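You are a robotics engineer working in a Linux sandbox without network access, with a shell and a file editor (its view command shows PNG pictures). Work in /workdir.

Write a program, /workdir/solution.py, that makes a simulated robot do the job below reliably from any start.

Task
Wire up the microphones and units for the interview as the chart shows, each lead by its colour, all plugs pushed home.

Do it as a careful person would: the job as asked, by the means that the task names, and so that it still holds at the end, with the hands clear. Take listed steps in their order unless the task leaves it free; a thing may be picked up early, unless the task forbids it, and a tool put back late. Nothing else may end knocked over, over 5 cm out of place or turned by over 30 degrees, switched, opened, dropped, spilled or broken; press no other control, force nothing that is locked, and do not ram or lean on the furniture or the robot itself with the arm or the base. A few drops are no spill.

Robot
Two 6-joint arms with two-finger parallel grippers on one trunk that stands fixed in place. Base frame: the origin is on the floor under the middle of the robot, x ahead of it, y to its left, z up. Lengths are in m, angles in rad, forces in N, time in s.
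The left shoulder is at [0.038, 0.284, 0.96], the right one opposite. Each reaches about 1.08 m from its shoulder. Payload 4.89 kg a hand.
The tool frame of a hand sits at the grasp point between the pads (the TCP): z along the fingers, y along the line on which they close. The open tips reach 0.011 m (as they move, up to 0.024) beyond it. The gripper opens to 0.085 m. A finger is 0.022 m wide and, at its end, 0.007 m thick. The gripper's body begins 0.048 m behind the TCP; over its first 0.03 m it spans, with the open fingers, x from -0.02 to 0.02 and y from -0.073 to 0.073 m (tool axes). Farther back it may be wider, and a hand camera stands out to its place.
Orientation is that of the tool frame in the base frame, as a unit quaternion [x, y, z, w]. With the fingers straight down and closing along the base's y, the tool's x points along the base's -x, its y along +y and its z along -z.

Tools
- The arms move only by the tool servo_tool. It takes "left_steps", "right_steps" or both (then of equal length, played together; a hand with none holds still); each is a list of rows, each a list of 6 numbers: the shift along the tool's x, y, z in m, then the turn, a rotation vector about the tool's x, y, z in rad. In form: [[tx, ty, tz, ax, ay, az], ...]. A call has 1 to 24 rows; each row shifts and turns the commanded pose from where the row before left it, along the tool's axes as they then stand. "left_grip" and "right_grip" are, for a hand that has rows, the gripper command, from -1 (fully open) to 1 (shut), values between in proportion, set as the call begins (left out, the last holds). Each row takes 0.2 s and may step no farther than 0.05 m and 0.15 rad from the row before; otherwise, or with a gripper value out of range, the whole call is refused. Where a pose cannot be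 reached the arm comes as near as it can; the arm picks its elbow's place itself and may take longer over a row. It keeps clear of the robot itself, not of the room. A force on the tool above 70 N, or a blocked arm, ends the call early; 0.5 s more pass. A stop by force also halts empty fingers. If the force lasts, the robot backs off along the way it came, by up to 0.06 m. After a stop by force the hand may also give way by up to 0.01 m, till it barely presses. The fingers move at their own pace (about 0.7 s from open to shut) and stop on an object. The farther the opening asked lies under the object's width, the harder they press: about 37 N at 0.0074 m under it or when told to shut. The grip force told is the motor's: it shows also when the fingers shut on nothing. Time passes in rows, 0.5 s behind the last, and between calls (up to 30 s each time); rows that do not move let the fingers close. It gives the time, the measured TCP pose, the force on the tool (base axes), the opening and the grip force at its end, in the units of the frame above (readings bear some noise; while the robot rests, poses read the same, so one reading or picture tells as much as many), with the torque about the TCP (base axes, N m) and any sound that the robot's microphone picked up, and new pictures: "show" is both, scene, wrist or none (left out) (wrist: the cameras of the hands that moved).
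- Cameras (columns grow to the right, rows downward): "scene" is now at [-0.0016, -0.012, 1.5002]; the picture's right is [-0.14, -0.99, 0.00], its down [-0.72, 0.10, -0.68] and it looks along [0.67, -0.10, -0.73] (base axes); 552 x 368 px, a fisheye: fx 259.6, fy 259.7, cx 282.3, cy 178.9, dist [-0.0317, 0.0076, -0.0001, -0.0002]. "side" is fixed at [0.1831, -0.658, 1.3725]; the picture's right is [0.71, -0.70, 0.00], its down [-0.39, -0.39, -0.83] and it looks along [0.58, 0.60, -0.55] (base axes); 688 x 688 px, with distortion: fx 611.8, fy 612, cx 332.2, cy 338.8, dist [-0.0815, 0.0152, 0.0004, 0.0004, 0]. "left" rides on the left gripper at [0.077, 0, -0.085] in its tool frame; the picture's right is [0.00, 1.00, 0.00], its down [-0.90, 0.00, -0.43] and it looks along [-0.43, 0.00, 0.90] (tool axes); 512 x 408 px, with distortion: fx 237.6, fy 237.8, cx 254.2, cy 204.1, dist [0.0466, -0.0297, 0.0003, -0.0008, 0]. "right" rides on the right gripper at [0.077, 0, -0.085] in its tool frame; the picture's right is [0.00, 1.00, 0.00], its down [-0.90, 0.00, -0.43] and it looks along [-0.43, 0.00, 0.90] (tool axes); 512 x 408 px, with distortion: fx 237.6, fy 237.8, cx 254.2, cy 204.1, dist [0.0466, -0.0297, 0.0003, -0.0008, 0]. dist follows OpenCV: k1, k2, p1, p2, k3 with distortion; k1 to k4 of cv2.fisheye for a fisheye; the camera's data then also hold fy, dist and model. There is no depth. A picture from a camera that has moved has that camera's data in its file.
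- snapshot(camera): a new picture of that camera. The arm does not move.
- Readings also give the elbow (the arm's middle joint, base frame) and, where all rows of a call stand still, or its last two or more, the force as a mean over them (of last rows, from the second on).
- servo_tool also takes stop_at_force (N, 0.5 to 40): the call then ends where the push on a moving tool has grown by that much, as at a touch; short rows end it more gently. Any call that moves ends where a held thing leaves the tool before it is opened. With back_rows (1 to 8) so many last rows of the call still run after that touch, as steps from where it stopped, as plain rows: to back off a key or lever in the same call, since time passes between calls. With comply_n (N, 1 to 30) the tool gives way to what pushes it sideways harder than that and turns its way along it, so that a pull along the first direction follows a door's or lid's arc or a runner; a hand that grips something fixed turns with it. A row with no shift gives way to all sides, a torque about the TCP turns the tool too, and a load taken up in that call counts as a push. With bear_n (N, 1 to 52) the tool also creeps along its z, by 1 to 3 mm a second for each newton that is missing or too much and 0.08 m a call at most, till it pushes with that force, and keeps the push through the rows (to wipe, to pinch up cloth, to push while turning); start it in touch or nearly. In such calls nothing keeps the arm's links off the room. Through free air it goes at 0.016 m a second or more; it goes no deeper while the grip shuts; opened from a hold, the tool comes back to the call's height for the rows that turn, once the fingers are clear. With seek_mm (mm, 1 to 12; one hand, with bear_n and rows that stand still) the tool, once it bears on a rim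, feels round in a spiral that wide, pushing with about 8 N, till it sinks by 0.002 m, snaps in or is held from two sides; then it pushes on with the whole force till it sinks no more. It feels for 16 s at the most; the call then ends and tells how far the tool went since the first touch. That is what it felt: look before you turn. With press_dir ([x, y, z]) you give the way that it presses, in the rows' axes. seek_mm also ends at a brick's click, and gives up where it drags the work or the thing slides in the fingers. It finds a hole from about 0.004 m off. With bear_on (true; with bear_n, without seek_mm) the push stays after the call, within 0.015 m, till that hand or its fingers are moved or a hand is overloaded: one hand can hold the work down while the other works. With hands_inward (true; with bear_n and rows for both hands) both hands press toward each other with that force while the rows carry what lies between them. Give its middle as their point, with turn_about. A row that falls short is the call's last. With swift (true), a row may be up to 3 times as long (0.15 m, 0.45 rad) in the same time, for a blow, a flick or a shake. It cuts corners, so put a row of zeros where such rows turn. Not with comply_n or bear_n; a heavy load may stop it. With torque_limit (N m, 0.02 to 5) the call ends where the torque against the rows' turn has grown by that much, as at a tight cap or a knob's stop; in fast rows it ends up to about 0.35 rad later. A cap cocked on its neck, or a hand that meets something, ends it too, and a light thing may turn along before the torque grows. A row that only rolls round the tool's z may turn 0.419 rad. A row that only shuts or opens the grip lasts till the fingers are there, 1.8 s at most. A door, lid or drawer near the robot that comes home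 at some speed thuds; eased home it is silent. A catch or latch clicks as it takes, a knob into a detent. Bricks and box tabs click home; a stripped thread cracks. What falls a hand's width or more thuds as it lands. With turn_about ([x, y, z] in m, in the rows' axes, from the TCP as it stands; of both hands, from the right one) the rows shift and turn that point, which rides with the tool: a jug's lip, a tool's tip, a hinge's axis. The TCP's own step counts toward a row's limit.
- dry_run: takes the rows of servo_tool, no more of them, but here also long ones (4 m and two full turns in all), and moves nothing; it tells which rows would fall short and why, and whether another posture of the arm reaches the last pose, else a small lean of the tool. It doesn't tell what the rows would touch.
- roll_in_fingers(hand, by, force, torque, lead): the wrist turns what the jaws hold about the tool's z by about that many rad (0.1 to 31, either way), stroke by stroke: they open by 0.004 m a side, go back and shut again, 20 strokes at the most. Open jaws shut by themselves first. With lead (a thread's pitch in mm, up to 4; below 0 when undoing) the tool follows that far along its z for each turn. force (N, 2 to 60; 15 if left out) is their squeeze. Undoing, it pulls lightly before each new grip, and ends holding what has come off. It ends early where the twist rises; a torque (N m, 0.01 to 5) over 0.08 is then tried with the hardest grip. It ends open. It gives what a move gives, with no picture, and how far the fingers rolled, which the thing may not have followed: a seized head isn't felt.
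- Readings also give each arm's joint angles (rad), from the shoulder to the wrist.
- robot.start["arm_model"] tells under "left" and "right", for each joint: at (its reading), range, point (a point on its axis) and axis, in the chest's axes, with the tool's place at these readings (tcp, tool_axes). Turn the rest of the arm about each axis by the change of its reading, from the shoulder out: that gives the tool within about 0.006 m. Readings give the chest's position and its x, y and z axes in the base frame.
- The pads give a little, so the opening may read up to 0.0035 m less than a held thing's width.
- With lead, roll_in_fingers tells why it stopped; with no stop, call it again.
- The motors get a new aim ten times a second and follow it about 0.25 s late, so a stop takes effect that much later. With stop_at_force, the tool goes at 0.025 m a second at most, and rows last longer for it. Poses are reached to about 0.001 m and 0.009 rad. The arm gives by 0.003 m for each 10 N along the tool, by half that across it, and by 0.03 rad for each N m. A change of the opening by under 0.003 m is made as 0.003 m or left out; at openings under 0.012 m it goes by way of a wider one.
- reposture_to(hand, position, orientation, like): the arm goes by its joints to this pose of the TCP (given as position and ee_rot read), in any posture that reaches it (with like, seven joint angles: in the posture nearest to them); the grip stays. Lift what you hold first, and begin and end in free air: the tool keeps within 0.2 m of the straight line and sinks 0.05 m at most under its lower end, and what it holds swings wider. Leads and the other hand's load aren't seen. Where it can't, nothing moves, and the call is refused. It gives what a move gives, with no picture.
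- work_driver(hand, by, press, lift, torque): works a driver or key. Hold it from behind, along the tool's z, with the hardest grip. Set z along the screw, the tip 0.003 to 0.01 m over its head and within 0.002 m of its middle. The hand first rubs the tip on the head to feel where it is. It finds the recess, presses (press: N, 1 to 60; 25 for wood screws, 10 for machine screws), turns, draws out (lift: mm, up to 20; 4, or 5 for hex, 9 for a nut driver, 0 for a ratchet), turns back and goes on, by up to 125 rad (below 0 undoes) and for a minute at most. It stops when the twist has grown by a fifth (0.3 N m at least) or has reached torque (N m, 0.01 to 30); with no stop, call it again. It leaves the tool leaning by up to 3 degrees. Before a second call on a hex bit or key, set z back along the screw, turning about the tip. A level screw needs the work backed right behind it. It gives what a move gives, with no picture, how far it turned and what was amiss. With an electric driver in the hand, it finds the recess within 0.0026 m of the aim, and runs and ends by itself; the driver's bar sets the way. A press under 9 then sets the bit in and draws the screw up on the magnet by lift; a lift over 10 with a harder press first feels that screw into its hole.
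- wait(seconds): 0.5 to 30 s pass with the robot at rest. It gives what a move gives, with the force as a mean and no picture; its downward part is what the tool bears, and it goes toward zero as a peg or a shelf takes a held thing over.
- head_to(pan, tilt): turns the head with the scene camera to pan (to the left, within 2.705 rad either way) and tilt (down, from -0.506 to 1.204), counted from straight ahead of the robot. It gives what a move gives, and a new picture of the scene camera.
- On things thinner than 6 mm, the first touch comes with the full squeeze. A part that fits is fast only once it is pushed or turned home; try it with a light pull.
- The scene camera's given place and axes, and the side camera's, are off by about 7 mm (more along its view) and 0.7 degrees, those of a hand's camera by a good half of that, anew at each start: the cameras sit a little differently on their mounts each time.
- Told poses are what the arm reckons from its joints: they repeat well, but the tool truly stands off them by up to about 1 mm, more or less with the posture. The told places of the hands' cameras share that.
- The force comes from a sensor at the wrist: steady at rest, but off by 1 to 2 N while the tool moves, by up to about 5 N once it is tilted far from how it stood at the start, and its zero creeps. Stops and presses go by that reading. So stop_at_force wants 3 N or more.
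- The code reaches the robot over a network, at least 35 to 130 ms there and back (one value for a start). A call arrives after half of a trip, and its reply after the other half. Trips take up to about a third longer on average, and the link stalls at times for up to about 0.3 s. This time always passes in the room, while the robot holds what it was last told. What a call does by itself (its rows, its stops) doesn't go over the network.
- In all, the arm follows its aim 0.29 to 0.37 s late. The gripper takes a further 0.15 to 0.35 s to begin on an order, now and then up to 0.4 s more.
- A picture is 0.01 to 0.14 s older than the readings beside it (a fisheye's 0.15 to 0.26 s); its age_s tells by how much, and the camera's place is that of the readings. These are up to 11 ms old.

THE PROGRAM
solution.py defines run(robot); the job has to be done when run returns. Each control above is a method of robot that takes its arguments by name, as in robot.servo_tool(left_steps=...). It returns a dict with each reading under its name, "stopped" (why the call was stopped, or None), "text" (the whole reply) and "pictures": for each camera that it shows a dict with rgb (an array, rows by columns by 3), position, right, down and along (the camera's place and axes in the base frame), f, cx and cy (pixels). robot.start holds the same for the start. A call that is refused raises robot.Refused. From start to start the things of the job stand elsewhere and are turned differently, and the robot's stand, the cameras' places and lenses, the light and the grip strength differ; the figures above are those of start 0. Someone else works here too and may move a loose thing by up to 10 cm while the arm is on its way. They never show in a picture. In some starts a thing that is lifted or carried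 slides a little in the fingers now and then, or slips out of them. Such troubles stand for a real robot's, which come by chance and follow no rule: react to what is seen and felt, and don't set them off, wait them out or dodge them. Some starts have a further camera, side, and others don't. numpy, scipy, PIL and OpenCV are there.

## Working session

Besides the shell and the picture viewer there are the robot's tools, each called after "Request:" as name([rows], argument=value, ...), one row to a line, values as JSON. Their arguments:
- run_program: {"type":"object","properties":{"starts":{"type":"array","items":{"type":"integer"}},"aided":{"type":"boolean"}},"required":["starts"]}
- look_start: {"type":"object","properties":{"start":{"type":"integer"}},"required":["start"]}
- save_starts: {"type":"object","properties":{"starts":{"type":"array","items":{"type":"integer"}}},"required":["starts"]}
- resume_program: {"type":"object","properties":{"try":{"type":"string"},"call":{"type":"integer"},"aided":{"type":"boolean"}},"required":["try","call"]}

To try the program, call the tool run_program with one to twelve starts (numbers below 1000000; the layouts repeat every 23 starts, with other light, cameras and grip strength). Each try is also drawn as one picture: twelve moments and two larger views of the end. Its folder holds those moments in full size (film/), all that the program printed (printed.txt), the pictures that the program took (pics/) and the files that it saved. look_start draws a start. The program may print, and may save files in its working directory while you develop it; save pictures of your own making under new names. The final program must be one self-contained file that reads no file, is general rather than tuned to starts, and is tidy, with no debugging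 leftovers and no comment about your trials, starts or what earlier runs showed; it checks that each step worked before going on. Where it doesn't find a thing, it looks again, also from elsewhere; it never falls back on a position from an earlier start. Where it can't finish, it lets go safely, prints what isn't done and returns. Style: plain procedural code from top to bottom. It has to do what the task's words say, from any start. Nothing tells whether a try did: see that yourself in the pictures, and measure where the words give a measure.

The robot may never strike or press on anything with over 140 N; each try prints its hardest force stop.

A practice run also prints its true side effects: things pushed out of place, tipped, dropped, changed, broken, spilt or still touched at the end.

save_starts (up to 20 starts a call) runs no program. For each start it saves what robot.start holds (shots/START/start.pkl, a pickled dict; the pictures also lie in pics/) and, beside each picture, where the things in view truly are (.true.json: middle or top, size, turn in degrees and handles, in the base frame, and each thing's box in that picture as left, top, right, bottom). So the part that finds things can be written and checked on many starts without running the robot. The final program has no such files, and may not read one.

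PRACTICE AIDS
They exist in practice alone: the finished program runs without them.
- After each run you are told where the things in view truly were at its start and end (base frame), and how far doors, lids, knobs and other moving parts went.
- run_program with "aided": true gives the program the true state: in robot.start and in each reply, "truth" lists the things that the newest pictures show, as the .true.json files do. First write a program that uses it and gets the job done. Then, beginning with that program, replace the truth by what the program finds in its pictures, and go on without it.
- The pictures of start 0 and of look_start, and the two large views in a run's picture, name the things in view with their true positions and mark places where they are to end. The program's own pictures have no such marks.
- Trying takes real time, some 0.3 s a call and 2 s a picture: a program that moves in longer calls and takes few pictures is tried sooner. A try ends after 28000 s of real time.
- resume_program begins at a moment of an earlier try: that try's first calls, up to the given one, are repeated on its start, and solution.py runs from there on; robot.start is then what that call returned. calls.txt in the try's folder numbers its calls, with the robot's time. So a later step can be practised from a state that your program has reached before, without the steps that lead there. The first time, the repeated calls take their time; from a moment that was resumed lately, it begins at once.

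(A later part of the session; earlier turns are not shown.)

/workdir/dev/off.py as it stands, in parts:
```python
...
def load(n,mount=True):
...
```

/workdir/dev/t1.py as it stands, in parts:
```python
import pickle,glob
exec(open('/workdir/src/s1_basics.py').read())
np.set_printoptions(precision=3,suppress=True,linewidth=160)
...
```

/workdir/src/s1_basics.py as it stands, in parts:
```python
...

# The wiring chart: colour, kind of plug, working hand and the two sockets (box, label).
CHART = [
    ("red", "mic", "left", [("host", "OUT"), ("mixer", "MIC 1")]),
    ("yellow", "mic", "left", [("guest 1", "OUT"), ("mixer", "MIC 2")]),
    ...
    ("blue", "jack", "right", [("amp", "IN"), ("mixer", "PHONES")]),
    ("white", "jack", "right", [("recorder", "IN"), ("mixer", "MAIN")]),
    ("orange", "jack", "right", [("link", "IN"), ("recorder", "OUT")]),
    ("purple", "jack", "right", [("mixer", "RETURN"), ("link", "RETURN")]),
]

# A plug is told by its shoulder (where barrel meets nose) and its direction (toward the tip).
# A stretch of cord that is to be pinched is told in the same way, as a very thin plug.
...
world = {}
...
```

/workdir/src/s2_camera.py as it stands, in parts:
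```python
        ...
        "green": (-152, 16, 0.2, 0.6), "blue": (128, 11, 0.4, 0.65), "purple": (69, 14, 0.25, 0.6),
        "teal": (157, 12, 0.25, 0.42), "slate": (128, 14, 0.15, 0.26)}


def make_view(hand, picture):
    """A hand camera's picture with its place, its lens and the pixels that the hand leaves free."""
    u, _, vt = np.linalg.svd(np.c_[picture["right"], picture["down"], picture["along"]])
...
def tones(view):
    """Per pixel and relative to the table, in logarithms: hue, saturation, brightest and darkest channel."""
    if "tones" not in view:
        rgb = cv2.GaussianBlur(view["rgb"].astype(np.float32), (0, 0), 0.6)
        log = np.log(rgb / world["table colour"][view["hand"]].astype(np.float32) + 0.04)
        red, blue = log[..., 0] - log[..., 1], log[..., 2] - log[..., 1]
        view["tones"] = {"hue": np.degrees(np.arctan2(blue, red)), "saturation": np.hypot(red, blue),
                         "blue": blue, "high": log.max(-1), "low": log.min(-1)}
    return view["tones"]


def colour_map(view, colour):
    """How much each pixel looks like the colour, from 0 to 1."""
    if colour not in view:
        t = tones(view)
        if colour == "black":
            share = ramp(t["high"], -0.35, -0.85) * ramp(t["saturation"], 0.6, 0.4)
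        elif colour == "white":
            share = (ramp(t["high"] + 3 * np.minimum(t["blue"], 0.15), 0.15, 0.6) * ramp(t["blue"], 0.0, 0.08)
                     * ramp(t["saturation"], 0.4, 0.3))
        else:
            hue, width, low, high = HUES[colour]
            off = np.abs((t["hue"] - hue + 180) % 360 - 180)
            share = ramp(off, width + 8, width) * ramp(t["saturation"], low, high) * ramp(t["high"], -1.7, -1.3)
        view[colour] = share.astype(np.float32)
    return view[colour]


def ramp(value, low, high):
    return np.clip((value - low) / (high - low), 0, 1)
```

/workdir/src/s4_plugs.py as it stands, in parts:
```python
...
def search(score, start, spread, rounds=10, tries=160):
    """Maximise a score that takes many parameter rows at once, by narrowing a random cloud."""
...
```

```bash
cd /workdir && cat dev/off.py dev/dbg.py dev/build.py dev/ns.py dev/pv.py dev/p1.py dev/m1.py dev/k1.py; nproc; free -g
```

```text
import pickle,glob,sys,os,time
for f in sorted(glob.glob('/workdir/src/s[0-9]*.py')): exec(compile(open(f).read(),f,'exec'))
np.set_printoptions(precision=3,suppress=True,linewidth=170)
SURVEY=[1,2,4,8,10,11,12,14,16,17,20,22]
def load(n,mount=True):
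    L=pickle.load(open(f'/workdir/runs/008_start{n}/log.pkl','rb'))
    world.clear(); world.update({'mount':{},'table colour':{},'top':{},'boxes':{},"seated":set(),"misses":[],"touches":{"left":[],"right":[]},'random':np.random.default_rng(0)})
    f=f'/workdir/tmp/cal{n}.pkl'
    if mount and os.path.exists(f): world.update(pickle.load(open(f,'rb')))
    V=[]
    for e in L:
        world['reading']=e['r']; V.append(make_view(e['cam'],e['pic']))
    learn_table_colour(V[0]); learn_table_colour(V[1])
    return L,V
def mont(ims, cols, scale=1.0, gamma=0.75, out='/workdir/tmp/m.png'):
    ims=[(np.clip(i,0,1)*255).astype(np.uint8) if i.dtype!=np.uint8 else i for i in ims]
    ims=[np.dstack([i]*3) if i.ndim==2 else i for i in ims]
    ims=[cv2.resize(i,None,fx=scale,fy=scale,interpolation=cv2.INTER_CUBIC if scale>1 else cv2.INTER_AREA) for i in ims]
    h=max(i.shape[0] for i in ims); w=max(i.shape[1] for i in ims)
    rows=(len(ims)+cols-1)//cols
    M=np.zeros((rows*h,cols*w,3),np.uint8)
    for k,i in enumerate(ims):
        M[k//cols*h:k//cols*h+i.shape[0],k%cols*w:k%cols*w+i.shape[1]]=i
    M=(255*(M/255.)**gamma).astype(np.uint8)
    cv2.imwrite(out,M[:,:,::-1])
def up(im): return np.ascontiguousarray(im[::-1,::-1])
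def note(*a): print(*a)
exec(open("/workdir/dev/dbg.py").read().split("def show")[1].split("_make_view = ")[0].join(["def show",""]))
def draw_box(im,v,name,place,col=(0,255,0)):
    hx,hy=half_size(name); z=top_height(v['hand'])
    c=project(v,on_box(place,[[hx,hy],[hx,-hy],[-hx,-hy],[-hx,hy]],z))
    cv2.polylines(im,[np.round(c*16).astype(np.int32)],True,col,1,cv2.LINE_AA,4)
    for l,s in SOCKETS[name].items():
        q=project(v,on_box(place,s,z)); cv2.circle(im,tuple(np.round(q*16).astype(int)),20,col,-1,cv2.LINE_AA,4)
def draw_plug(im,v,p,col=(0,255,0),k=1):
    for e in plug_outline(p['kind']):
        q=(plug_pixels(v,p['shoulder'][None],p['direction'][None],e[0])[0]+0.5)*k-0.5
        cv2.polylines(im,[np.round(q*16).astype(np.int32)],False,col,1,cv2.LINE_AA,4)
from rl import runlog
RUNS={}
def state(run,call):
    """world as it was at the dump nearest before (else after) the call; returns log"""
    if run not in RUNS: RUNS[run]=(runlog(run,False),pickle.load(open(f'/workdir/runs/{run}/dumps.pkl','rb')))
    L,D=RUNS[run]
    d=next((d for d in D if d['call']>=call),D[-1])
    world.clear(); world.update(pickle.loads(pickle.dumps(d['world']))); world['reading']=L[call][2]
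    return L,d
def view_at(run,call):
    L=RUNS[run][0]; r={**L[call-1][2],**L[call][2]}; hand,p=list(r['pictures'].items())[0]
    p=dict(p,rgb=np.ascontiguousarray(cv2.imread(p['file'])[:,:,::-1]))
    old=world.get('reading'); world['reading']=r; v=make_view(hand,p); v['call']=call; world['reading']=old
    return v


# ---- practice-only logging ----
import pickle as _pk, time as _tm, traceback as _tb
np.set_printoptions(precision=4, suppress=True, linewidth=250, legacy="1.25")
_LOG = []; _NOTES = []; _DUMPS = []
def note(*a):
    _NOTES.append('[%d %.0fs] ' % (len(_LOG) - 1, world['reading']['time']) + ' '.join(str(x) for x in a).replace('array', ''))
def show(d):
    if 'pose' in d:
        return 'lean %.0f roll %.0f depth %.1f gap %.1f%s cost %.2f' % (np.degrees(d['lean']), np.degrees(d['roll']), d['depth'] * 1000, d['gap'] * 1000, ' flip' * d['flip'], d['cost'])
    return '%s %s yaw %.0f dip %.0f %s %.2f' % (d['kind'], np.round(d['shoulder'], 3), np.degrees(yaw_of(d['direction'])), -np.degrees(np.arcsin(d['direction'][2])), 'flat' if d['flat'] else 'AIR', d.get('score', 0))
_make_view = make_view
def make_view(hand, picture):
    v = _make_view(hand, picture); v['call'] = len(_LOG) - 1
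    return v
def dump(views, **kw):
    w = {k: v for k, v in world.items() if k not in ('robot', 'reading')}
    _DUMPS.append(_pk.loads(_pk.dumps(dict(kw, world=w, call=len(_LOG) - 1, views=[v['call'] for v in views]))))
def _strip(r):
    r = dict(r); r['pictures'] = {k: {a: b for a, b in v.items() if a != 'rgb'} for k, v in r.get('pictures', {}).items()}
    return r
class _Proxy:
    def __init__(self, robot):
        self._r = robot; self.start = robot.start; self.Refused = robot.Refused
        _LOG.append(('start', {}, _strip(robot.start)))
    def __getattr__(self, name):
        def f(**kw):
            r = getattr(self._r, name)(**kw)
            _LOG.append((name, dict(kw), _strip(r)))
            if r.get('heard') and r['heard'] != 'snap': note('HEARD', r['heard'])
            return r
        return f
_run = run
def run(robot):
    try:
        _run(_Proxy(robot))
    except Exception:
        note(_tb.format_exc()); print(_tb.format_exc()[-600:])
    finally:
        print('CPU %.0f END %.0f seated %d' % (_tm.process_time(), world['reading']['time'], len(world['seated'])),
              {k: sum(k in l for l in _NOTES) for k in ('---', 'PINCH', 'cone', 'SHORT', 'box again', 'HEARD')})
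        if not globals().get('REPLAY'):
            _pk.dump(_LOG, open('log.pkl', 'wb')); _pk.dump(_DUMPS, open('dumps.pkl', 'wb'))
            open('notes.txt', 'w').write('\n'.join(_NOTES) + '\n')
import glob,sys,re
s=''.join(open(f).read() for f in sorted(glob.glob('/workdir/src/s[0-9]*.py')))
if sys.argv[1:]==['final']:
    s=''.join(l for l in s.splitlines(True) if not l.rstrip().endswith('# DEV'))
else:
    s+=open('/workdir/dev/dbg.py').read()
    for f in sys.argv[1:]: s+=open(f).read()
open('/workdir/solution.py','w').write(s)
compile(s,'solution.py','exec'); print(len(s.splitlines()),'lines')
# compact notes: one line per attempt.  usage: ns.py RUN [starts...] [from=colour]
import sys,re,glob
run=sys.argv[1]; args=[a for a in sys.argv[2:] if not a.startswith('from=')]
frm=[a[5:] for a in sys.argv[2:] if a.startswith('from=')]
ss=args or sorted((f.split('start')[1] for f in glob.glob(f'/workdir/runs/{run}_start*')),key=int)
for s in ss:
    print('=====',s); cur=None; on=not frm
    out=[]
    for l in open(f'/workdir/runs/{run}_start{s}/notes.txt'):
        m=re.match(r'\[(\d+) (\d+)s\] (.*)',l.strip())
        if not m: continue
        c,t,x=m.groups()
        if x.startswith('---'):
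            if frm and frm[0] in x: on=True
            if on: out.append(f'{c} {x.split()[1]}:')
            continue
        if not out: continue
        if x.startswith('plugs'): out[-1]+=' seen '+','.join(re.findall(r'(?:flat|AIR) ([\d.]+)',x))
        elif x.startswith('close look'):
            mm=re.search(r"(?:jack|mic) \[(.*?)\] yaw (-?\d+) dip (-?\d+) (\w+) ([\d.]+)",x)
            out[-1]+=' close '+(' '.join(mm.group(1).split())+f' y{mm.group(2)} d{mm.group(3)} {mm.group(4)[0]} {mm.group(5)}' if mm else 'None')
        elif x.startswith('plan'): out[-1]+=' |'+re.sub(r"[()',]|depth |gap |cost ",'',x[4:]).replace('lean ','L').replace('roll ','R')
        elif x.startswith('touch'): out[-1]+=' |t'+x.split()[1]
        elif x.startswith('grip'): out[-1]+=' g'+str(round(float(x.split()[1])*1000,1))
        elif x.startswith('in hand'): out[-1]+=' ih'+re.sub(r'\s+',' ',x[7:]).replace('[ ','[')
        elif x.startswith('socket'): out[-1]+=' yaw'+x.split('yaw ')[1].split()[0]+' c'+x.split()[-1]
        elif x.startswith('try'): out[-1]+=' try'+x.split()[4]
        elif x.startswith('push'):
            if x.endswith('True'): out[-1]+=' SNAP'+x.split()[1]
            else: out[-1]+=' .'
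        elif x.startswith('FELL'): out[-1]+=f' SHORT@{c}'+('!'+re.search(r'stopped in row \d+ \(.*?\): (.{0,60})',x).group(1) if 'stopped in' in x else '')
        else: out[-1]+=f' <{c} '+x[:110]+'>'
    print('\n'.join(out))
# usage: pv.py cols scale [crop=r0,r1,c0,c1] 010_start0:12,13- ...  (nearest picture at or after the call; 'N-' = at or before)
import sys,glob,cv2,numpy as np
from mont import mont
from rl import runlog
ims=[];crop=None
for a in sys.argv[3:]:
    if a.startswith('crop='): crop=[int(x) for x in a[5:].split(',')]; continue
    r,ii=a.split(':')
    if '_' in r and 'start' not in r: r=r.replace('_','_start')
    L=runlog(r,False)
    fs={i:list(e[2]['pictures'].values())[0]['file'] for i,e in enumerate(L) if e[2].get('pictures')}
    for i in ii.split(','):
        k=max(x for x in fs if x<=int(i[:-1])) if i.endswith('-') else min(x for x in fs if x>=int(i))
        im=cv2.imread(fs[k])[:,:,::-1]
        if 'scene' not in fs[k] and 'side' not in fs[k]: im=im[::-1,::-1]
        if crop: im=im[crop[0]:crop[1],crop[2]:crop[3]]
        im=np.ascontiguousarray(im); cv2.putText(im,f"{r.split('start')[1]}:{k}",(3,14),0,0.5,(255,255,0),1); ims.append(im)
mont(ims,int(sys.argv[1]),'/workdir/tmp/m.png',float(sys.argv[2]),0.75)
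from off import *
ims=[]
for run,calls,colour,pcall in (('011_start1',(257,258),'orange',238),('011_start0',(249,250),'orange',256),('011_start3',(283,284),'orange',286),('011_start2',(269,270),'orange',276),('011_start20',(345,346),'orange',352),('011_start14',(268,269),'orange',275)):
    L,d=state(run,pcall)
    if run=='011_start1': world['seated'].add(('link','IN'))
    V=[view_at(run,c) for c in calls]
    P=find_plugs(V,colour,'jack',3)
    print(run,[show(p) for p in P])
    for v in V:
        im=v['rgb'].copy(); im[v['free']<0.5]//=2
        for p in P: draw_plug(im,v,p)
        ims.append(up(im))
mont(ims,4,0.8)
from off import *
run='011_start20'
L,d=state(run,162)
hand='right'; world['mount'].pop(hand); world['top'].pop(hand)
v=view_at(run,162)
t=np.array([0.84,-0.095,0.784])
print(box_candidates([v],'mixer',t,(0.12,0.12),np.radians(np.arange(-35,36,2.5)),cell=0.002,count=3))
for y in (-0.052,-0.095): print(sharpen_box([v],'mixer',(0.838,y,0.113)))
g=level_grid((0.7,1.0),(-0.3,0.15),top_height(hand),0.001)
px=project(v,g)
F=box_features(v)
mont([sample(v['rgb'],px)]+[sample(f,px) for f in F[:3]],2,1.3)
exec(open('/workdir/dev/off.py').read())
ims=[]
for n in map(int,sys.argv[1:]):
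    L,V=load(n); world['seated']=set(); 
    x,y,_=world['boxes']['mixer']; yaws=np.radians(np.arange(-48,49,6))
    f=box_candidates([V[0],V[2],V[4],V[12]],'host',np.array([x+.08,y+.33]),(0.18,0.19),yaws,count=3)
    for b,q in zip(MICROPHONES,sorted(f,key=lambda f:f[2])): world['boxes'][b]=q[1:]
    for b in UNITS: world['boxes'][b]=box_candidates([V[1],V[3],V[5],V[7]],b,np.array([x+.08,y-.33]),(0.18,0.19),yaws)[0][1:]
    for hand,views in (('left',[V[0],V[2],V[4]]),('right',[V[1],V[3],V[5]])):
      for colour,kind,h,sockets in CHART:
        if h!=hand or colour not in ('red','blue'): continue
        t=time.time(); plugs=find_plugs(views,colour,kind); nb=loose_neighbours(hand,views,colour)
        plan=plan_connection(hand,plugs,nb,sockets); print(n,colour,[show(p) for p in plugs],'%.1fs'%(time.time()-t))
        print('   plan',plan and (show(plan['plug']),plan['socket'],show(plan['grasp']),round(plan['cost'],2)))
        plug=max(plugs,key=lambda p:p['shoulder'][0]); t=time.time(); cord=trace_cord(views,plug)
        pinch=plan_pinch(hand,plug,cord,nb+[p for p in plugs if p is not plug]); print('   pinch',len(cord),pinch and (show(pinch[0]),show(pinch[1])),'%.1fs'%(time.time()-t))
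        if pinch: t=time.time(); r=plan_resting(hand,plug,pinch[0],in_hand(pinch[0],pinch[1]['pose']),views); print('   %.1fs'%(time.time()-t), np.round(cord[:,2]-table_height(hand),3))
        v=views[1]; im=v['rgb'].copy()
        for q in project(v,cord): cv2.circle(im,tuple(np.round(q).astype(int)),1,(0,255,255),-1)
        if r: cv2.circle(im,tuple(np.round(project(v,r[1])).astype(int)),4,(255,0,255),-1)
        ims.append(up(im))
mont(ims,3,0.85)
2
               total        used        free      shared  buff/cache   available
Mem:               3           0           3           0           0           3
Swap:              0           0           0
```

View /workdir/start0/pics/000_side.png

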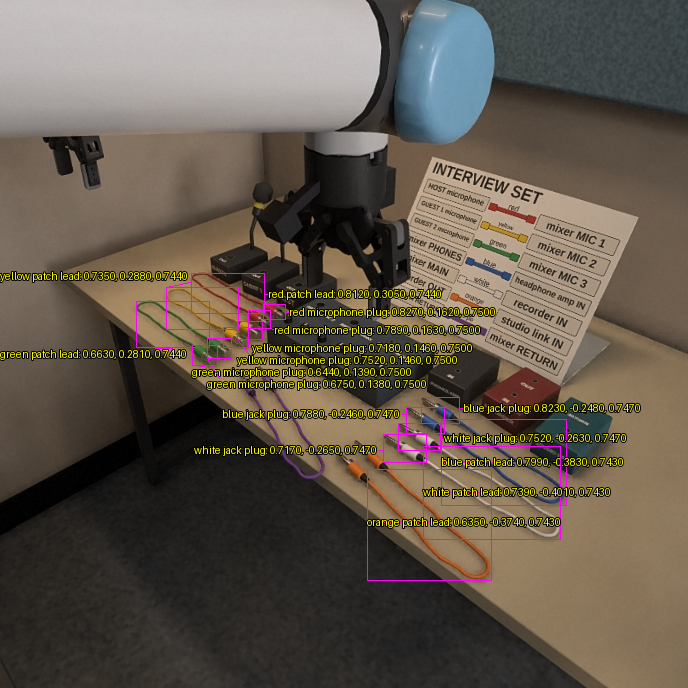

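```bash
cd /workdir && ls runs/011_start8 runs/011_start8/film; python3 dev/ns.py 011 8 9 from=blue
```

```text
runs/011_start8:
calls.txt
dumps.pkl
film
film.png
log.pkl
notes.txt
pics
printed.txt
solution.py

runs/011_start8/film:
00_0s.png
01_28s.png
02_69s.png
03_97s.png
04_124s.png
05_158s.png
06_221s.png
07_278s.png
08_350s.png
09_432s.png
10_599s.png
11_673s.png
===== 8
145 blue: seen 1.08,1.05 close 0.828 -0.239 0.747 y87 d-0 f 1.10 | amp IN L24 R-7 3.9 23.8 0.56 1.71 |t-0.3 g13.6 ih [-0.9 -1.4 -0.1 1.2] 1.06 yaw0 c0.71 try6.1 . . SNAP15
166 blue: seen 1.07 close 0.784 -0.236 0.747 y105 d-0 f 1.09 | mixer PHONES L38 R0 6.2 23.8 0.00 0.66 |t0.2 g13.9 ih [-1. -1.3 0.9 1.4] 0.99 yaw0 c0.86 try6.5 . . . SNAP18
188 white: seen 1.08,1.07 close 0.751 -0.217 0.747 y91 d-0 f 1.04 | recorder IN L45 R0 6.1 23.8 0.00 0.35 |t0.2 g13.9 ih [-1. -0.3 0.3 0.2] 1.0 yaw0 c0.96 try5.8 . . . SNAP18
210 white: seen 1.01 close 0.702 -0.226 0.747 y128 d-0 f 1.05 | mixer MAIN L45 R0 6.1 23.8 0.00 0.35 |t0.3 g13.6 ih [-0.5 -0.3 -0.4 0.7] 1.1 yaw0 c0.88 try6.4 . . SNAP15
231 orange: seen 1.05,1.04 close 0.671 -0.23 0.747 y87 d-0 f 1.08 | link IN L45 R0 6.1 23.8 0.00 0.35 |t0.3 g13.9 ih [-1.2 -0.8 0.7 1.6] 0.82 yaw0 c0.95 try5.7 . . . . . ih [7.2 -0. 9.7 -0.3] 0.67 <257 cone 0.0093 [3.7 0.8 1.5]> SNAP15
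261 orange: seen 0.68 close 0.749 -0.388 0.747 y134 d-0 f 1.07 | recorder OUT L45 R0 6.1 23.8 0.00 1.21 |t0.3 g13.9 ih [-0.6 -0.2 0.2 0.2] 0.84 yaw75 c0.92 try5.8 . . . SNAP18
286 purple: seen 1.11,1.11 close 0.686 0.048 0.747 y88 d-0 f 1.11 | mixer RETURN L45 R0 6.1 23.8 0.00 0.35 |t0.1 g13.9 ih [-0.9 -0.7 0.6 0.5] 0.99 yaw0 c0.87 try6.7 . . . SNAP18
308 purple: seen 0.97 close 0.683 -0.002 0.747 y129 d-0 f 1.08 | link RETURN L45 R0 6.1 23.8 0.00 1.65 |t0.1 g13.9 ih [-0.4 -0.8 0.6 2.1] 1.0 yaw-45 c0.96 try5.8 . . . SNAP18
===== 9
152 blue: seen 1.03,1.03 close 0.826 -0.197 0.748 y100 d-0 f 1.10 | amp IN L31 R0 6.2 23.8 0.00 0.92 |t-0.9 g13.9 ih [-0.2 -0.7 -0.7 -0.3] 1.0 yaw0 c0.71 try5.8 . . . SNAP18
174 blue: seen 1.08 close 0.779 -0.17 0.748 y124 d-0 f 1.10 | mixer PHONES L38 R0 6.2 23.8 0.00 0.66 |t-0.6 g13.7 ih [-0.1 -0.9 -1.5 -0.2] 1.07 yaw0 c0.95 try5.8 . . . SNAP18
196 white: seen 1.07,1.05 close 0.751 -0.187 0.748 y88 d-0 f 1.03 | recorder IN L45 R0 6.1 23.8 0.00 0.35 |t-0.7 g13.9 ih [-0. -0.1 0. 0.8] 1.0 yaw0 c0.96 try5.4 . . . SNAP18
218 white: seen 1.01 close 0.701 -0.193 0.748 y131 d-0 f 1.06 | mixer MAIN L45 R0 6.1 23.8 0.00 0.35 |t-0.8 g13.7 ih [0.2 -0.7 -0. -0.1] 1.14 yaw0 c0.95 try5.8 . . SNAP15
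239 orange: seen 1.05,1.04 close 0.662 -0.194 0.748 y89 d-0 f 1.06 | link IN L45 R0 6.1 23.8 0.00 0.35 |t-0.8 g13.9 ih [0.1 -0.5 0.2 0.2] 0.89 yaw0 c0.96 try6.6 . . SNAP15
260 orange: seen 0.65 close None
264 orange: seen 1.26 close 0.736 -0.335 0.748 y129 d-0 f 1.05 | recorder OUT L45 R0 6.1 23.8 0.00 1.14 |t-0.6 g13.9 ih [0.5 -0.8 -0.2 0.5] 1.08 yaw-75 c0.95 try5.7 . . SNAP15
285 purple: seen 1.11,1.10 close 0.706 0.072 0.748 y67 d-0 f 1.10 | mixer RETURN L45 R0 6.1 23.8 0.00 0.35 |t-0.8 g13.9 ih [-0.3 -0.5 0.3 0.8] 1.0 yaw0 c0.94 try6.0 . . . SNAP18
307 purple: seen 1.02 close 0.701 0.035 0.748 y120 d-0 f 1.08 | link RETURN L45 R-7 3.9 23.8 0.57 1.55 |t-0.9 g13.9 ih [0.2 -0.2 -0.1 0.7] 1.04 yaw60 c0.96 try5.4 . . . SNAP18
```

View /workdir/runs/011_start8/film.png

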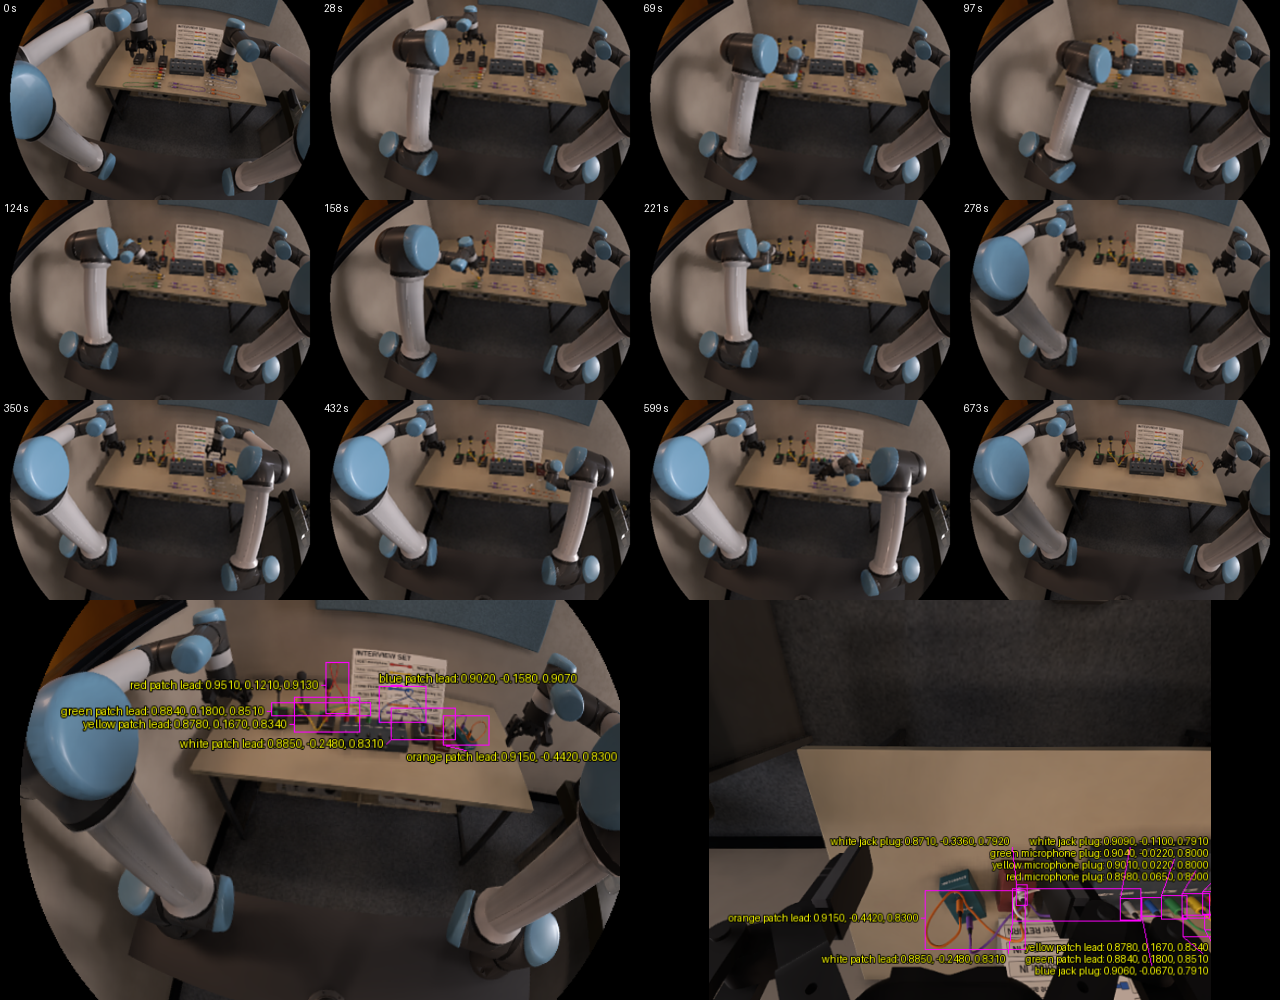

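```bash
cd /workdir && cat > dev/st.py <<'EOF'
import sys,re,glob,collections,numpy as np
run=sys.argv[1]
G=collections.defaultdict(list);T=collections.defaultdict(collections.Counter);C=collections.defaultdict(list);IH=collections.defaultdict(list);S=collections.defaultdict(list)
for f in sorted(glob.glob(f'/workdir/runs/{run}_start*/notes.txt')):
    kind=None;last=None;ih=None
    for l in open(f):
        x=l.split('] ',1)[-1]
        if x.startswith('---'): col=x.split()[1]; kind='mic' if col in('red','yellow','green') else 'jack'
        elif x.startswith('grip'): G[kind].append(round(float(x.split()[1])*1000,1))
        elif x.startswith('close look') and 'None' not in x: C[col].append(float(re.search(r'(?:flat|AIR) ([\d.]+)',x).group(1)))
        elif x.startswith('in hand'): ih=[float(v) for v in re.findall(r'-?\d+\.\d*',x)]
        elif x.startswith('socket'): S[kind].append(float(x.split()[-1]))
        elif x.startswith('try'):
            w=x.split()
            if float(w[4])>2.5: T[kind][(w[1],w[2])]+=1; IH[kind,w[1],w[2]].append(ih)
for k in G: print(k,sorted(collections.Counter(G[k]).items())); print(T[k]); print('socket',np.round(np.percentile(S[k],[0,5,25,50]),2))
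for k in C: print(k,np.round(np.sort(C[k])[:6],2),np.median(C[k]))
for k in IH: print(k,len(IH[k]),np.round(np.mean(IH[k],0),2),np.round(np.std(IH[k],0),2))
EOF
python3 dev/st.py 011
```

```text
mic [(19.1, 1), (19.2, 23), (19.3, 3), (19.4, 3), (19.5, 10), (19.6, 27), (19.7, 2), (19.8, 3)]
Counter({('0', '0'): 47, ('-1', '0'): 24, ('-2', '0'): 1})
socket [0.44 0.68 0.83 0.87]
jack [(0.0, 11), (3.2, 1), (3.3, 1), (3.6, 1), (12.0, 1), (13.6, 13), (13.7, 8), (13.9, 18), (14.0, 21), (14.1, 32), (14.4, 2), (21.2, 1), (28.1, 1)]
Counter({('0', '0'): 87})
socket [0.   0.21 0.87 0.93]
red [1.09 1.1  1.1  1.1  1.1  1.1 ] 1.11
yellow [1.07 1.08 1.08 1.08 1.08 1.08] 1.1
green [1.09 1.1  1.1  1.1  1.1  1.1 ] 1.1
blue [1.03 1.05 1.05 1.07 1.08 1.08] 1.1
white [0.83 0.84 0.93 0.94 0.94 0.96] 1.025
orange [0.74 0.76 0.77 0.78 0.83 0.9 ] 1.03
purple [0.64 0.77 0.85 0.85 0.86 0.91] 1.08
('mic', '0', '0') 47 [ 0.58  0.13  1.15 -0.21  0.86] [0.71 0.52 1.18 0.44 0.12]
('jack', '0', '0') 87 [-0.56 -0.22  0.51  0.48  0.92] [0.88 0.76 1.13 0.86 0.11]
('mic', '-1', '0') 24 [ 0.28  1.08  2.28 -0.44  0.94] [0.37 0.86 0.97 0.45 0.1 ]
('mic', '-2', '0') 1 [-0.2   1.4   2.5   0.2   0.84] [0. 0. 0. 0. 0.]
```

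```bash
cd /workdir && cat dev/rl.py dev/c1.py; python3 - <<'EOF'
import sys; sys.path.insert(0,'/workdir/dev')
import pickle,numpy as np
np.set_printoptions(precision=3,suppress=True)
for s in (8,9,16,22,2):
    L=pickle.load(open(f'/workdir/runs/011_start{s}/log.pkl','rb'))
    last={}
    for i,e in enumerate(L):
        for t in e[2].get('truth',[]) or []:
            last[t['name']+str(t.get('id',''))]=(i,t)
    if s==8: print([k for k in last]); print(last[[k for k in last if 'lead' in k][0]])
    for k,(i,t) in last.items():
        if 'lead' in k and 'corners' in t:
            c=np.array(t['corners']); print(s,k,i,c.min(0),c.max(0),t.get('top_z'))
EOF
```

```text
import pickle,glob,cv2,numpy as np
def runlog(run,rgb=True):
    L=pickle.load(open(f'/workdir/runs/{run}/log.pkl','rb'))
    nums=sorted({int(f.split('/')[-1].split('_')[0]) for f in glob.glob(f'/workdir/runs/{run}/pics/*.png')})
    k=0
    for name,kw,r in L:
        if r.get('pictures'):
            for cam,p in r['pictures'].items():
                p['file']=f'/workdir/runs/{run}/pics/{nums[k]:03d}_{cam}.png'
                if rgb: p['rgb']=np.ascontiguousarray(cv2.imread(p['file'])[:,:,::-1])
            k+=1
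    assert k==len(nums),(k,len(nums))
    return L
from off import *
S={}
for s in (0,1,2,3,5,7,8,9,14,16,20,22):
    run=f'011_start{s}'; L,d=state(run,0)
    for d in RUNS[run][1]:
        p=d['plug']
        if p['score']<0.9: continue
        state(run,d['call'])
        tc=world['table colour'][d['hand']]
        for c in d['views'][-2:]+d['views'][:1]:
            v=view_at(run,c); size=PLUGS[p['kind']]
            sp=skin(np.linspace(-size['barrel']+0.004,-RING-0.004,4),size['radius'],np.linspace(-0.7,0.7,7))
            px=plug_pixels(v,p['shoulder'][None],p['direction'][None],sp)
            ok=sample(v['free'],px)[0]>0.99
            rgb=sample(cv2.GaussianBlur(v['rgb'].astype(np.float32),(0,0),0.6),px)[0][ok]
            S.setdefault(p['colour'],[]).append(np.c_[rgb/tc,np.full(len(rgb),s)])
        if d is RUNS[run][1][0] or p['colour']=='blue':
            v=view_at(run,d['views'][0]); im=cv2.GaussianBlur(v['rgb'].astype(np.float32),(0,0),0.6)
            px=project(v,level_grid((0.63,0.86),(-0.6,0.5),0.74,0.012)); ok=sample(v['free'],px)>0.99
            S.setdefault('table',[]).append(np.c_[sample(im,px)[ok]/tc,np.full(ok.sum(),s)])
            for b in world['boxes']:
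                hx,hy=half_size(b)-0.004
                px=project(v,on_box(world['boxes'][b],level_grid((-hx,hx),(-hy,hy),0,0.008)[...,:2],0.784)); ok=sample(v['free'],px)>0.99
                S.setdefault(b if b in BOX_COLOURS else 'dark',[]).append(np.c_[sample(im,px)[ok]/tc,np.full(ok.sum(),s)])
S={k:np.concatenate(v) for k,v in S.items()}
pickle.dump(S,open('tmp/colours.pkl','wb'))
w=S['white']
for s in np.unique(w[:,3]): 
    m=np.median(w[w[:,3]==s,:3],0); print(s,np.log(m/m[1]),m[1])
W=np.median(w[:,:3],0); W/=W[1]; print(W)
for k,a in S.items():
    c=a[:,:3]/W; hue=np.degrees(np.arctan2(c[:,2]-c[:,1],c[:,0]-c[:,1]))
    med=np.degrees(np.angle(np.exp(1j*np.radians(hue)).mean())); hue=(hue-med+180)%360-180+med
    lg=np.log(a[:,:3]+0.04); sat=np.hypot(lg[:,0]-lg[:,1],lg[:,2]-lg[:,1])
    q=[1,5,25,50,75,95,99]
    print(f'{k:9}',len(a),'hue',np.percentile(hue,q).round(),'sat',np.percentile(sat,q).round(2),'chroma',np.percentile(c.max(1)-c.min(1),q).round(2),'hsv',np.percentile(1-c.min(1)/c.max(1),q).round(2))
['red patch lead', 'red microphone plug', 'yellow patch lead', 'yellow microphone plug', 'green patch lead', 'green microphone plug', 'blue patch lead', 'blue jack plug', 'white patch lead', 'white jack plug', 'orange patch lead']
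(331, {'name': 'red patch lead', 'centre': [0.951, 0.121, 0.913], 'corners': [[1.023, 0.148, 0.979], [0.883, 0.148, 0.834], [0.898, 0.065, 0.828], [1.023, 0.125, 0.986]], 'top_z': 0.987})
8 red patch lead 331 [0.883 0.065 0.828] [1.023 0.148 0.986] 0.987
8 yellow patch lead 331 [0.894 0.022 0.828] [0.939 0.265 0.86 ] 0.865
8 green patch lead 331 [ 0.876 -0.022  0.828] [0.904 0.362 0.855] 0.865
8 blue patch lead 331 [ 0.894 -0.245  0.826] [ 0.907 -0.066  0.826] 0.979
8 white patch lead 331 [ 0.855 -0.361  0.826] [ 0.909 -0.11   0.845] 0.867
8 orange patch lead 331 [ 0.886 -0.519  0.821] [ 0.952 -0.338  0.861] 0.876
9 red patch lead 331 [0.893 0.117 0.828] [0.969 0.198 1.018] 1.03
9 yellow patch lead 331 [0.886 0.073 0.828] [0.92  0.322 0.862] 0.863
9 green patch lead 331 [0.892 0.03  0.829] [0.92  0.391 0.856] 0.868
9 blue patch lead 331 [ 0.821 -0.205  0.826] [ 0.893 -0.015  0.855] 0.902
9 white patch lead 331 [ 0.89  -0.296  0.826] [ 0.897 -0.06   0.848] 0.895
9 orange patch lead 331 [ 0.888 -0.433  0.789] [ 1.045 -0.303  0.832] 0.854
16 red patch lead 353 [0.897 0.06  0.828] [0.979 0.15  1.014] 1.022
16 yellow patch lead 353 [0.872 0.016 0.828] [0.897 0.287 0.851] 0.884
16 green patch lead 353 [ 0.878 -0.027  0.828] [0.896 0.362 0.855] 0.864
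16 blue patch lead 353 [ 0.894 -0.272  0.827] [ 0.919 -0.072  0.854] 0.854
16 white patch lead 353 [ 0.875 -0.377  0.826] [ 0.893 -0.115  0.848] 0.857
16 orange patch lead 353 [ 0.903 -0.496  0.826] [ 1.036 -0.35   0.842] 0.857
22 red patch lead 520 [0.892 0.02  0.828] [1.044 0.104 0.968] 0.969
22 yellow patch lead 520 [ 0.896 -0.023  0.828] [0.958 0.228 0.861] 0.864
22 green patch lead 520 [ 0.896 -0.067  0.828] [0.973 0.302 0.86 ] 0.87
22 blue patch lead 520 [ 0.895 -0.285  0.826] [ 0.927 -0.112  0.826] 0.98
22 white patch lead 520 [ 0.879 -0.409  0.826] [ 0.897 -0.156  0.848] 0.859
22 orange patch lead 520 [ 0.929 -0.51   0.826] [ 1.073 -0.393  0.838] 0.855
2 red patch lead 321 [0.891 0.062 0.829] [1.029 0.144 0.983] 0.987
2 yellow patch lead 321 [0.891 0.018 0.828] [0.941 0.265 0.862] 0.869
2 green patch lead 321 [ 0.89  -0.025  0.828] [0.951 0.355 0.862] 0.873
2 blue patch lead 321 [ 0.888 -0.242  0.826] [ 0.899 -0.07   0.832] 0.98
2 white patch lead 321 [ 0.88  -0.342  0.826] [ 0.886 -0.114  0.832] 0.927
2 orange patch lead 321 [ 0.879 -0.476  0.826] [ 1.004 -0.347  0.946] 0.949
```

```bash
cd /workdir && python3 dev/ns.py 011 22 2 from=white | cut -c1-420; grep -l "grip 0.014[3-9]\|grip 0.012" runs/011_start*/notes.txt; grep "grip 0.014[3-9]\|grip 0.012" runs/011_start*/notes.txt
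```

```text
===== 22
211 white: seen 0.98,0.99 close 0.756 -0.277 0.753 y93 d-9 A 0.98 | recorder IN L45 R0 7.4 23.8 0.98 1.33 |t12.2
220 white: seen 0.97,0.97 close 0.732 -0.278 0.748 y111 d-0 f 1.00 | recorder IN L45 R0 6.1 23.8 1.14 1.5 |t11.6
229 white: seen 0.96,0.94 close 0.757 -0.277 0.753 y93 d-9 A 0.98 | recorder IN L45 R0 8.3 23.8 1.01 3.37 |t11.9
238 white: seen 0.94,0.95 close 0.732 -0.278 0.748 y111 d-0 f 0.98 | recorder IN L45 R0 6.1 23.8 1.27 3.62 |t11.6
247 white: seen 0.94,0.96 close 0.733 -0.278 0.748 y112 d-0 f 0.94 <251 PINCH ('cord [ 0.75  -0.321  0.747] yaw 109 dip 6 AIR 0.00', 'lean 0 roll 0 depth 7.0 gap 18.5 cost 0.00')> |t-0.5 g3.2 <259 resting [ 0.754 -0.321  0.748] 90 0.18>
264 white: seen 1.05,0.98 close 0.754 -0.325 0.75 y83 d0 A 1.00 | recorder IN L45 R0 8.6 23.8 0.57 0.93 |t5.5 g0.0
276 white: seen 1.01,0.87 close 0.753 -0.324 0.748 y84 d-0 f 0.83 | recorder IN L45 R0 6.1 23.8 0.55 2.91 |t0.6 g14.4 ih [2.2 -0.7 0.9 -0.4] 0.62 yaw0 c0.9 try-0.1 try-0.4 try-0.0 try-0.2 try-0.3 try-0.1 try0.0 ih [0. -0.5 0.3 0.6] 0.55 yaw-30 c0.9 try-0.3 try-0.3 try0.0 try-0.4 try-0.3 try-0.3 try-0.3 ih [0.2 -0.2 1.5 -1.4] 0.74 yaw30 c0.92 try-0.4 try-0.5 try-0.5 try-0.4 try-0.5 try-0.4 try-0.5 <359 resting [ 0.739
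366 white: seen 0.95,0.86 close 0.753 -0.299 0.749 y97 d1 A 0.84 | recorder IN L45 R7 5.7 23.8 0.99 1.34 |t2.0 g12.0 SHORT@377!the held thing left the tool; the commanded pose is now the 
379 white: seen 0.95,0.91 close 0.723 -0.329 0.747 y138 d5 A 1.03 | recorder IN L45 R0 8.2 23.8 0.67 1.03 |t1.8 g14.0 ih [0.2 0. 2.2 -0.6] 0.86 yaw0 c0.91 try5.7 . . . SNAP18
401 white: seen 0.96 close 0.752 -0.301 0.748 y132 d-0 f 0.94 | mixer MAIN L45 R0 6.1 23.8 0.13 2.48 |t-0.4 g14.0 ih [0.1 -0.1 -0.2 1.2] 0.94 yaw0 c0.92 try6.5 . . . SNAP18
423 orange: seen 1.04,1.03 close 0.661 -0.282 0.748 y105 d-0 f 1.08 | link IN L45 R0 6.1 23.8 0.31 0.66 |t1.1 g13.6 ih [-0.4 -1.3 -0.3 0.3] 0.77 yaw0 c0.92 try5.8 . . . . SNAP21
446 orange: seen 0.87 close 0.751 -0.423 0.748 y139 d-0 f 1.01 | recorder OUT L45 R0 6.1 23.8 0.00 1.25 |t-0.5 g13.6 ih [-0.6 -0.2 0. -0.4] 0.71 yaw75 c0.93 try5.6 . . . SNAP18
473 purple: seen 1.10,1.09 close 0.727 -0.095 0.748 y61 d-0 f 1.10 | mixer RETURN L45 R0 6.1 23.8 0.00 0.35 |t-0.4 g14.0 ih [-0.8 -0.5 0.2 0. ] 0.81 yaw0 c0.92 try6.1 . . . SNAP18
496 purple: seen 1.02 close 0.689 -0.077 0.748 y124 d-0 f 1.06 | link RETURN L38 R0 6.2 23.8 0.00 1.52 |t-0.6 g13.6 ih [0.1 -0.8 -0.4 -0. ] 0.93 yaw60 c0.94 try5.2 . . . SNAP18
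===== 2
201 white: seen 1.07,1.07 close 0.752 -0.234 0.748 y89 d-0 f 1.06 | recorder IN L45 R0 6.1 23.8 0.00 0.35 |t-1.2 g14.1 ih [-1.7 -0.1 0.6 0.8] 0.94 yaw0 c0.9 try5.8 . . . SNAP18
223 white: seen 0.94 close 0.735 -0.278 0.748 y130 d6 A 1.04 | mixer MAIN L45 R0 9.0 23.8 0.00 0.35 |t-1.2 g14.1 ih [-1.9 0.2 -0.6 1. ] 1.0 yaw0 c0.93 try6.3 . . . SNAP18
245 orange: seen 0.98,1.00 close 0.685 -0.284 0.748 y90 d-0 f 1.07 | link IN L45 R0 6.1 23.8 0.00 0.35 |t-1.3 g14.1 ih [-1.5 -0.5 0.7 2.2] 0.74 yaw0 c0.91 try6.2 . . . SNAP18
268 orange: seen 0.67 close None
272 orange: seen 1.11 close 0.732 -0.389 0.748 y134 d-0 f 1.01 | recorder OUT L45 R0 6.1 23.8 0.00 1.14 |t-1.2 g14.1 ih [-1.9 -0.2 -0.1 0.9] 0.66 yaw75 c0.9 try6.7 . . SNAP15
294 purple: seen 1.10,1.09 close 0.703 -0.027 0.748 y95 d-0 f 1.09 | mixer RETURN L45 R0 6.1 23.8 0.00 0.35 |t-1.3 g14.1 ih [-1.4 -0.3 0.5 1.7] 0.87 yaw0 c0.9 try5.6 . . SNAP15
316 purple: seen 1.01 close 0.758 -0.022 0.748 y91 d-0 f 1.09 <320 PINCH None>
runs/011_start20/notes.txt
runs/011_start22/notes.txt
runs/011_start20/notes.txt:[290 574s] grip 0.0144 [-2.6  1.1  0.7]
runs/011_start22/notes.txt:[286 620s] grip 0.0144 [-0.5 -2.4  3.8]
runs/011_start22/notes.txt:[376 761s] grip 0.012 [-0.7 -2.1  3.4]
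```

```bash
cd /workdir && python3 - <<'EOF'
import re
def sub(f,a,b):
    s=open(f).read(); assert s.count(a)==1,(f,a,s.count(a)); open(f,'w').write(s.replace(a,b))
sub('src/s1_basics.py','''# The wiring chart: colour, kind of plug, working hand and the two sockets (box, label).
''','''# The wiring chart: colour, kind of plug, working hand and the two sockets (box, label).
# The order fills a unit's rear socket before its front one, whose cord would be in the hand's way.
''')
sub('src/s1_basics.py','''    ("white", "jack", "right", [("recorder", "IN"), ("mixer", "MAIN")]),
    ("orange", "jack", "right", [("link", "IN"), ("recorder", "OUT")]),
    ("purple", "jack", "right", [("mixer", "RETURN"), ("link", "RETURN")]),
''','''    ("purple", "jack", "right", [("mixer", "RETURN"), ("link", "RETURN")]),
    ("orange", "jack", "right", [("link", "IN"), ("recorder", "OUT")]),
    ("white", "jack", "right", [("recorder", "IN"), ("mixer", "MAIN")]),
''')
sub('src/s2_camera.py','''        "teal": (157, 12, 0.25, 0.42), "slate": (128, 14, 0.15, 0.26)}
''','''        "teal": (157, 12, 0.25, 0.42), "slate": (128, 14, 0.15, 0.26)}
# Gloss adds white to a colour: the hues that stay the same under it, and white relative to the table.
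GLOSSY_HUES = {"red": -5, "orange": -34, "yellow": -73, "green": -140, "blue": 115, "purple": 65}
WHITE = np.array([0.923, 1.0, 1.17], np.float32)
''')
sub('src/s2_camera.py','''    """Per pixel and relative to the table, in logarithms: hue, saturation, brightest and darkest channel."""
    if "tones" not in view:
        rgb = cv2.GaussianBlur(view["rgb"].astype(np.float32), (0, 0), 0.6)
        log = np.log(rgb / world["table colour"][view["hand"]].astype(np.float32) + 0.04)
        red, blue = log[..., 0] - log[..., 1], log[..., 2] - log[..., 1]
        view["tones"] = {"hue": np.degrees(np.arctan2(blue, red)), "saturation": np.hypot(red, blue),
                         "blue": blue, "high": log.max(-1), "low": log.min(-1)}
''','''    """Per pixel and relative to the table: hue, saturation, brightest and darkest channel, and the like."""
    if "tones" not in view:
        rgb = cv2.GaussianBlur(view["rgb"].astype(np.float32), (0, 0), 0.6)
        rgb /= world["table colour"][view["hand"]].astype(np.float32)
        log, (r, g, b) = np.log(rgb + 0.04), (rgb / WHITE).transpose(2, 0, 1)
        red, blue = log[..., 0] - log[..., 1], log[..., 2] - log[..., 1]
        view["tones"] = {"hue": np.degrees(np.arctan2(blue, red)), "saturation": np.hypot(red, blue),
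                         "blue": blue, "high": log.max(-1), "low": log.min(-1),
                         "glossy hue": np.degrees(np.arctan2(b - g, r - g)), "chroma": np.ptp([r, g, b], axis=0)}
''')
sub('src/s2_camera.py','''            off = np.abs((t["hue"] - hue + 180) % 360 - 180)
            share = ramp(off, width + 8, width) * ramp(t["saturation"], low, high) * ramp(t["high"], -1.7, -1.3)
''','''            share = near_hue(t["hue"], hue, width) * ramp(t["saturation"], low, high) * ramp(t["high"], -1.7, -1.3)
        if colour in GLOSSY_HUES:
            share = np.maximum(share, near_hue(t["glossy hue"], GLOSSY_HUES[colour], 7) * ramp(t["chroma"], 0.45, 0.7))
''')
sub('src/s2_camera.py','''    return np.clip((value - low) / (high - low), 0, 1)
''','''    return np.clip((value - low) / (high - low), 0, 1)


def near_hue(hues, hue, width):
    return ramp(np.abs((hues - hue + 180) % 360 - 180), width + 8, width)
''')
EOF
python3 dev/p1.py
```

```text
011_start1 ['jack [ 0.693 -0.256  0.748] yaw 161 dip 6 AIR 1.01', 'jack [ 1.031 -0.428  0.764] yaw -23 dip -22 AIR 0.71']
011_start0 ['jack [ 0.73  -0.359  0.748] yaw 132 dip -0 flat 0.76', 'jack [ 0.929 -0.451  0.759] yaw 162 dip 74 AIR 0.77']
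011_start3 ['jack [ 0.726 -0.32   0.748] yaw 132 dip -0 flat 0.89']
011_start2 ['jack [ 0.984 -0.49   0.768] yaw -24 dip -73 AIR 0.69', 'jack [ 0.733 -0.389  0.748] yaw 133 dip -0 flat 0.63']
011_start20 ['jack [ 0.958 -0.505  0.756] yaw 164 dip 62 AIR 0.73']
011_start14 ['jack [ 0.76  -0.424  0.75 ] yaw 134 dip -0 flat 0.89', 'jack [ 0.954 -0.537  0.739] yaw 139 dip 78 AIR 0.72']
```

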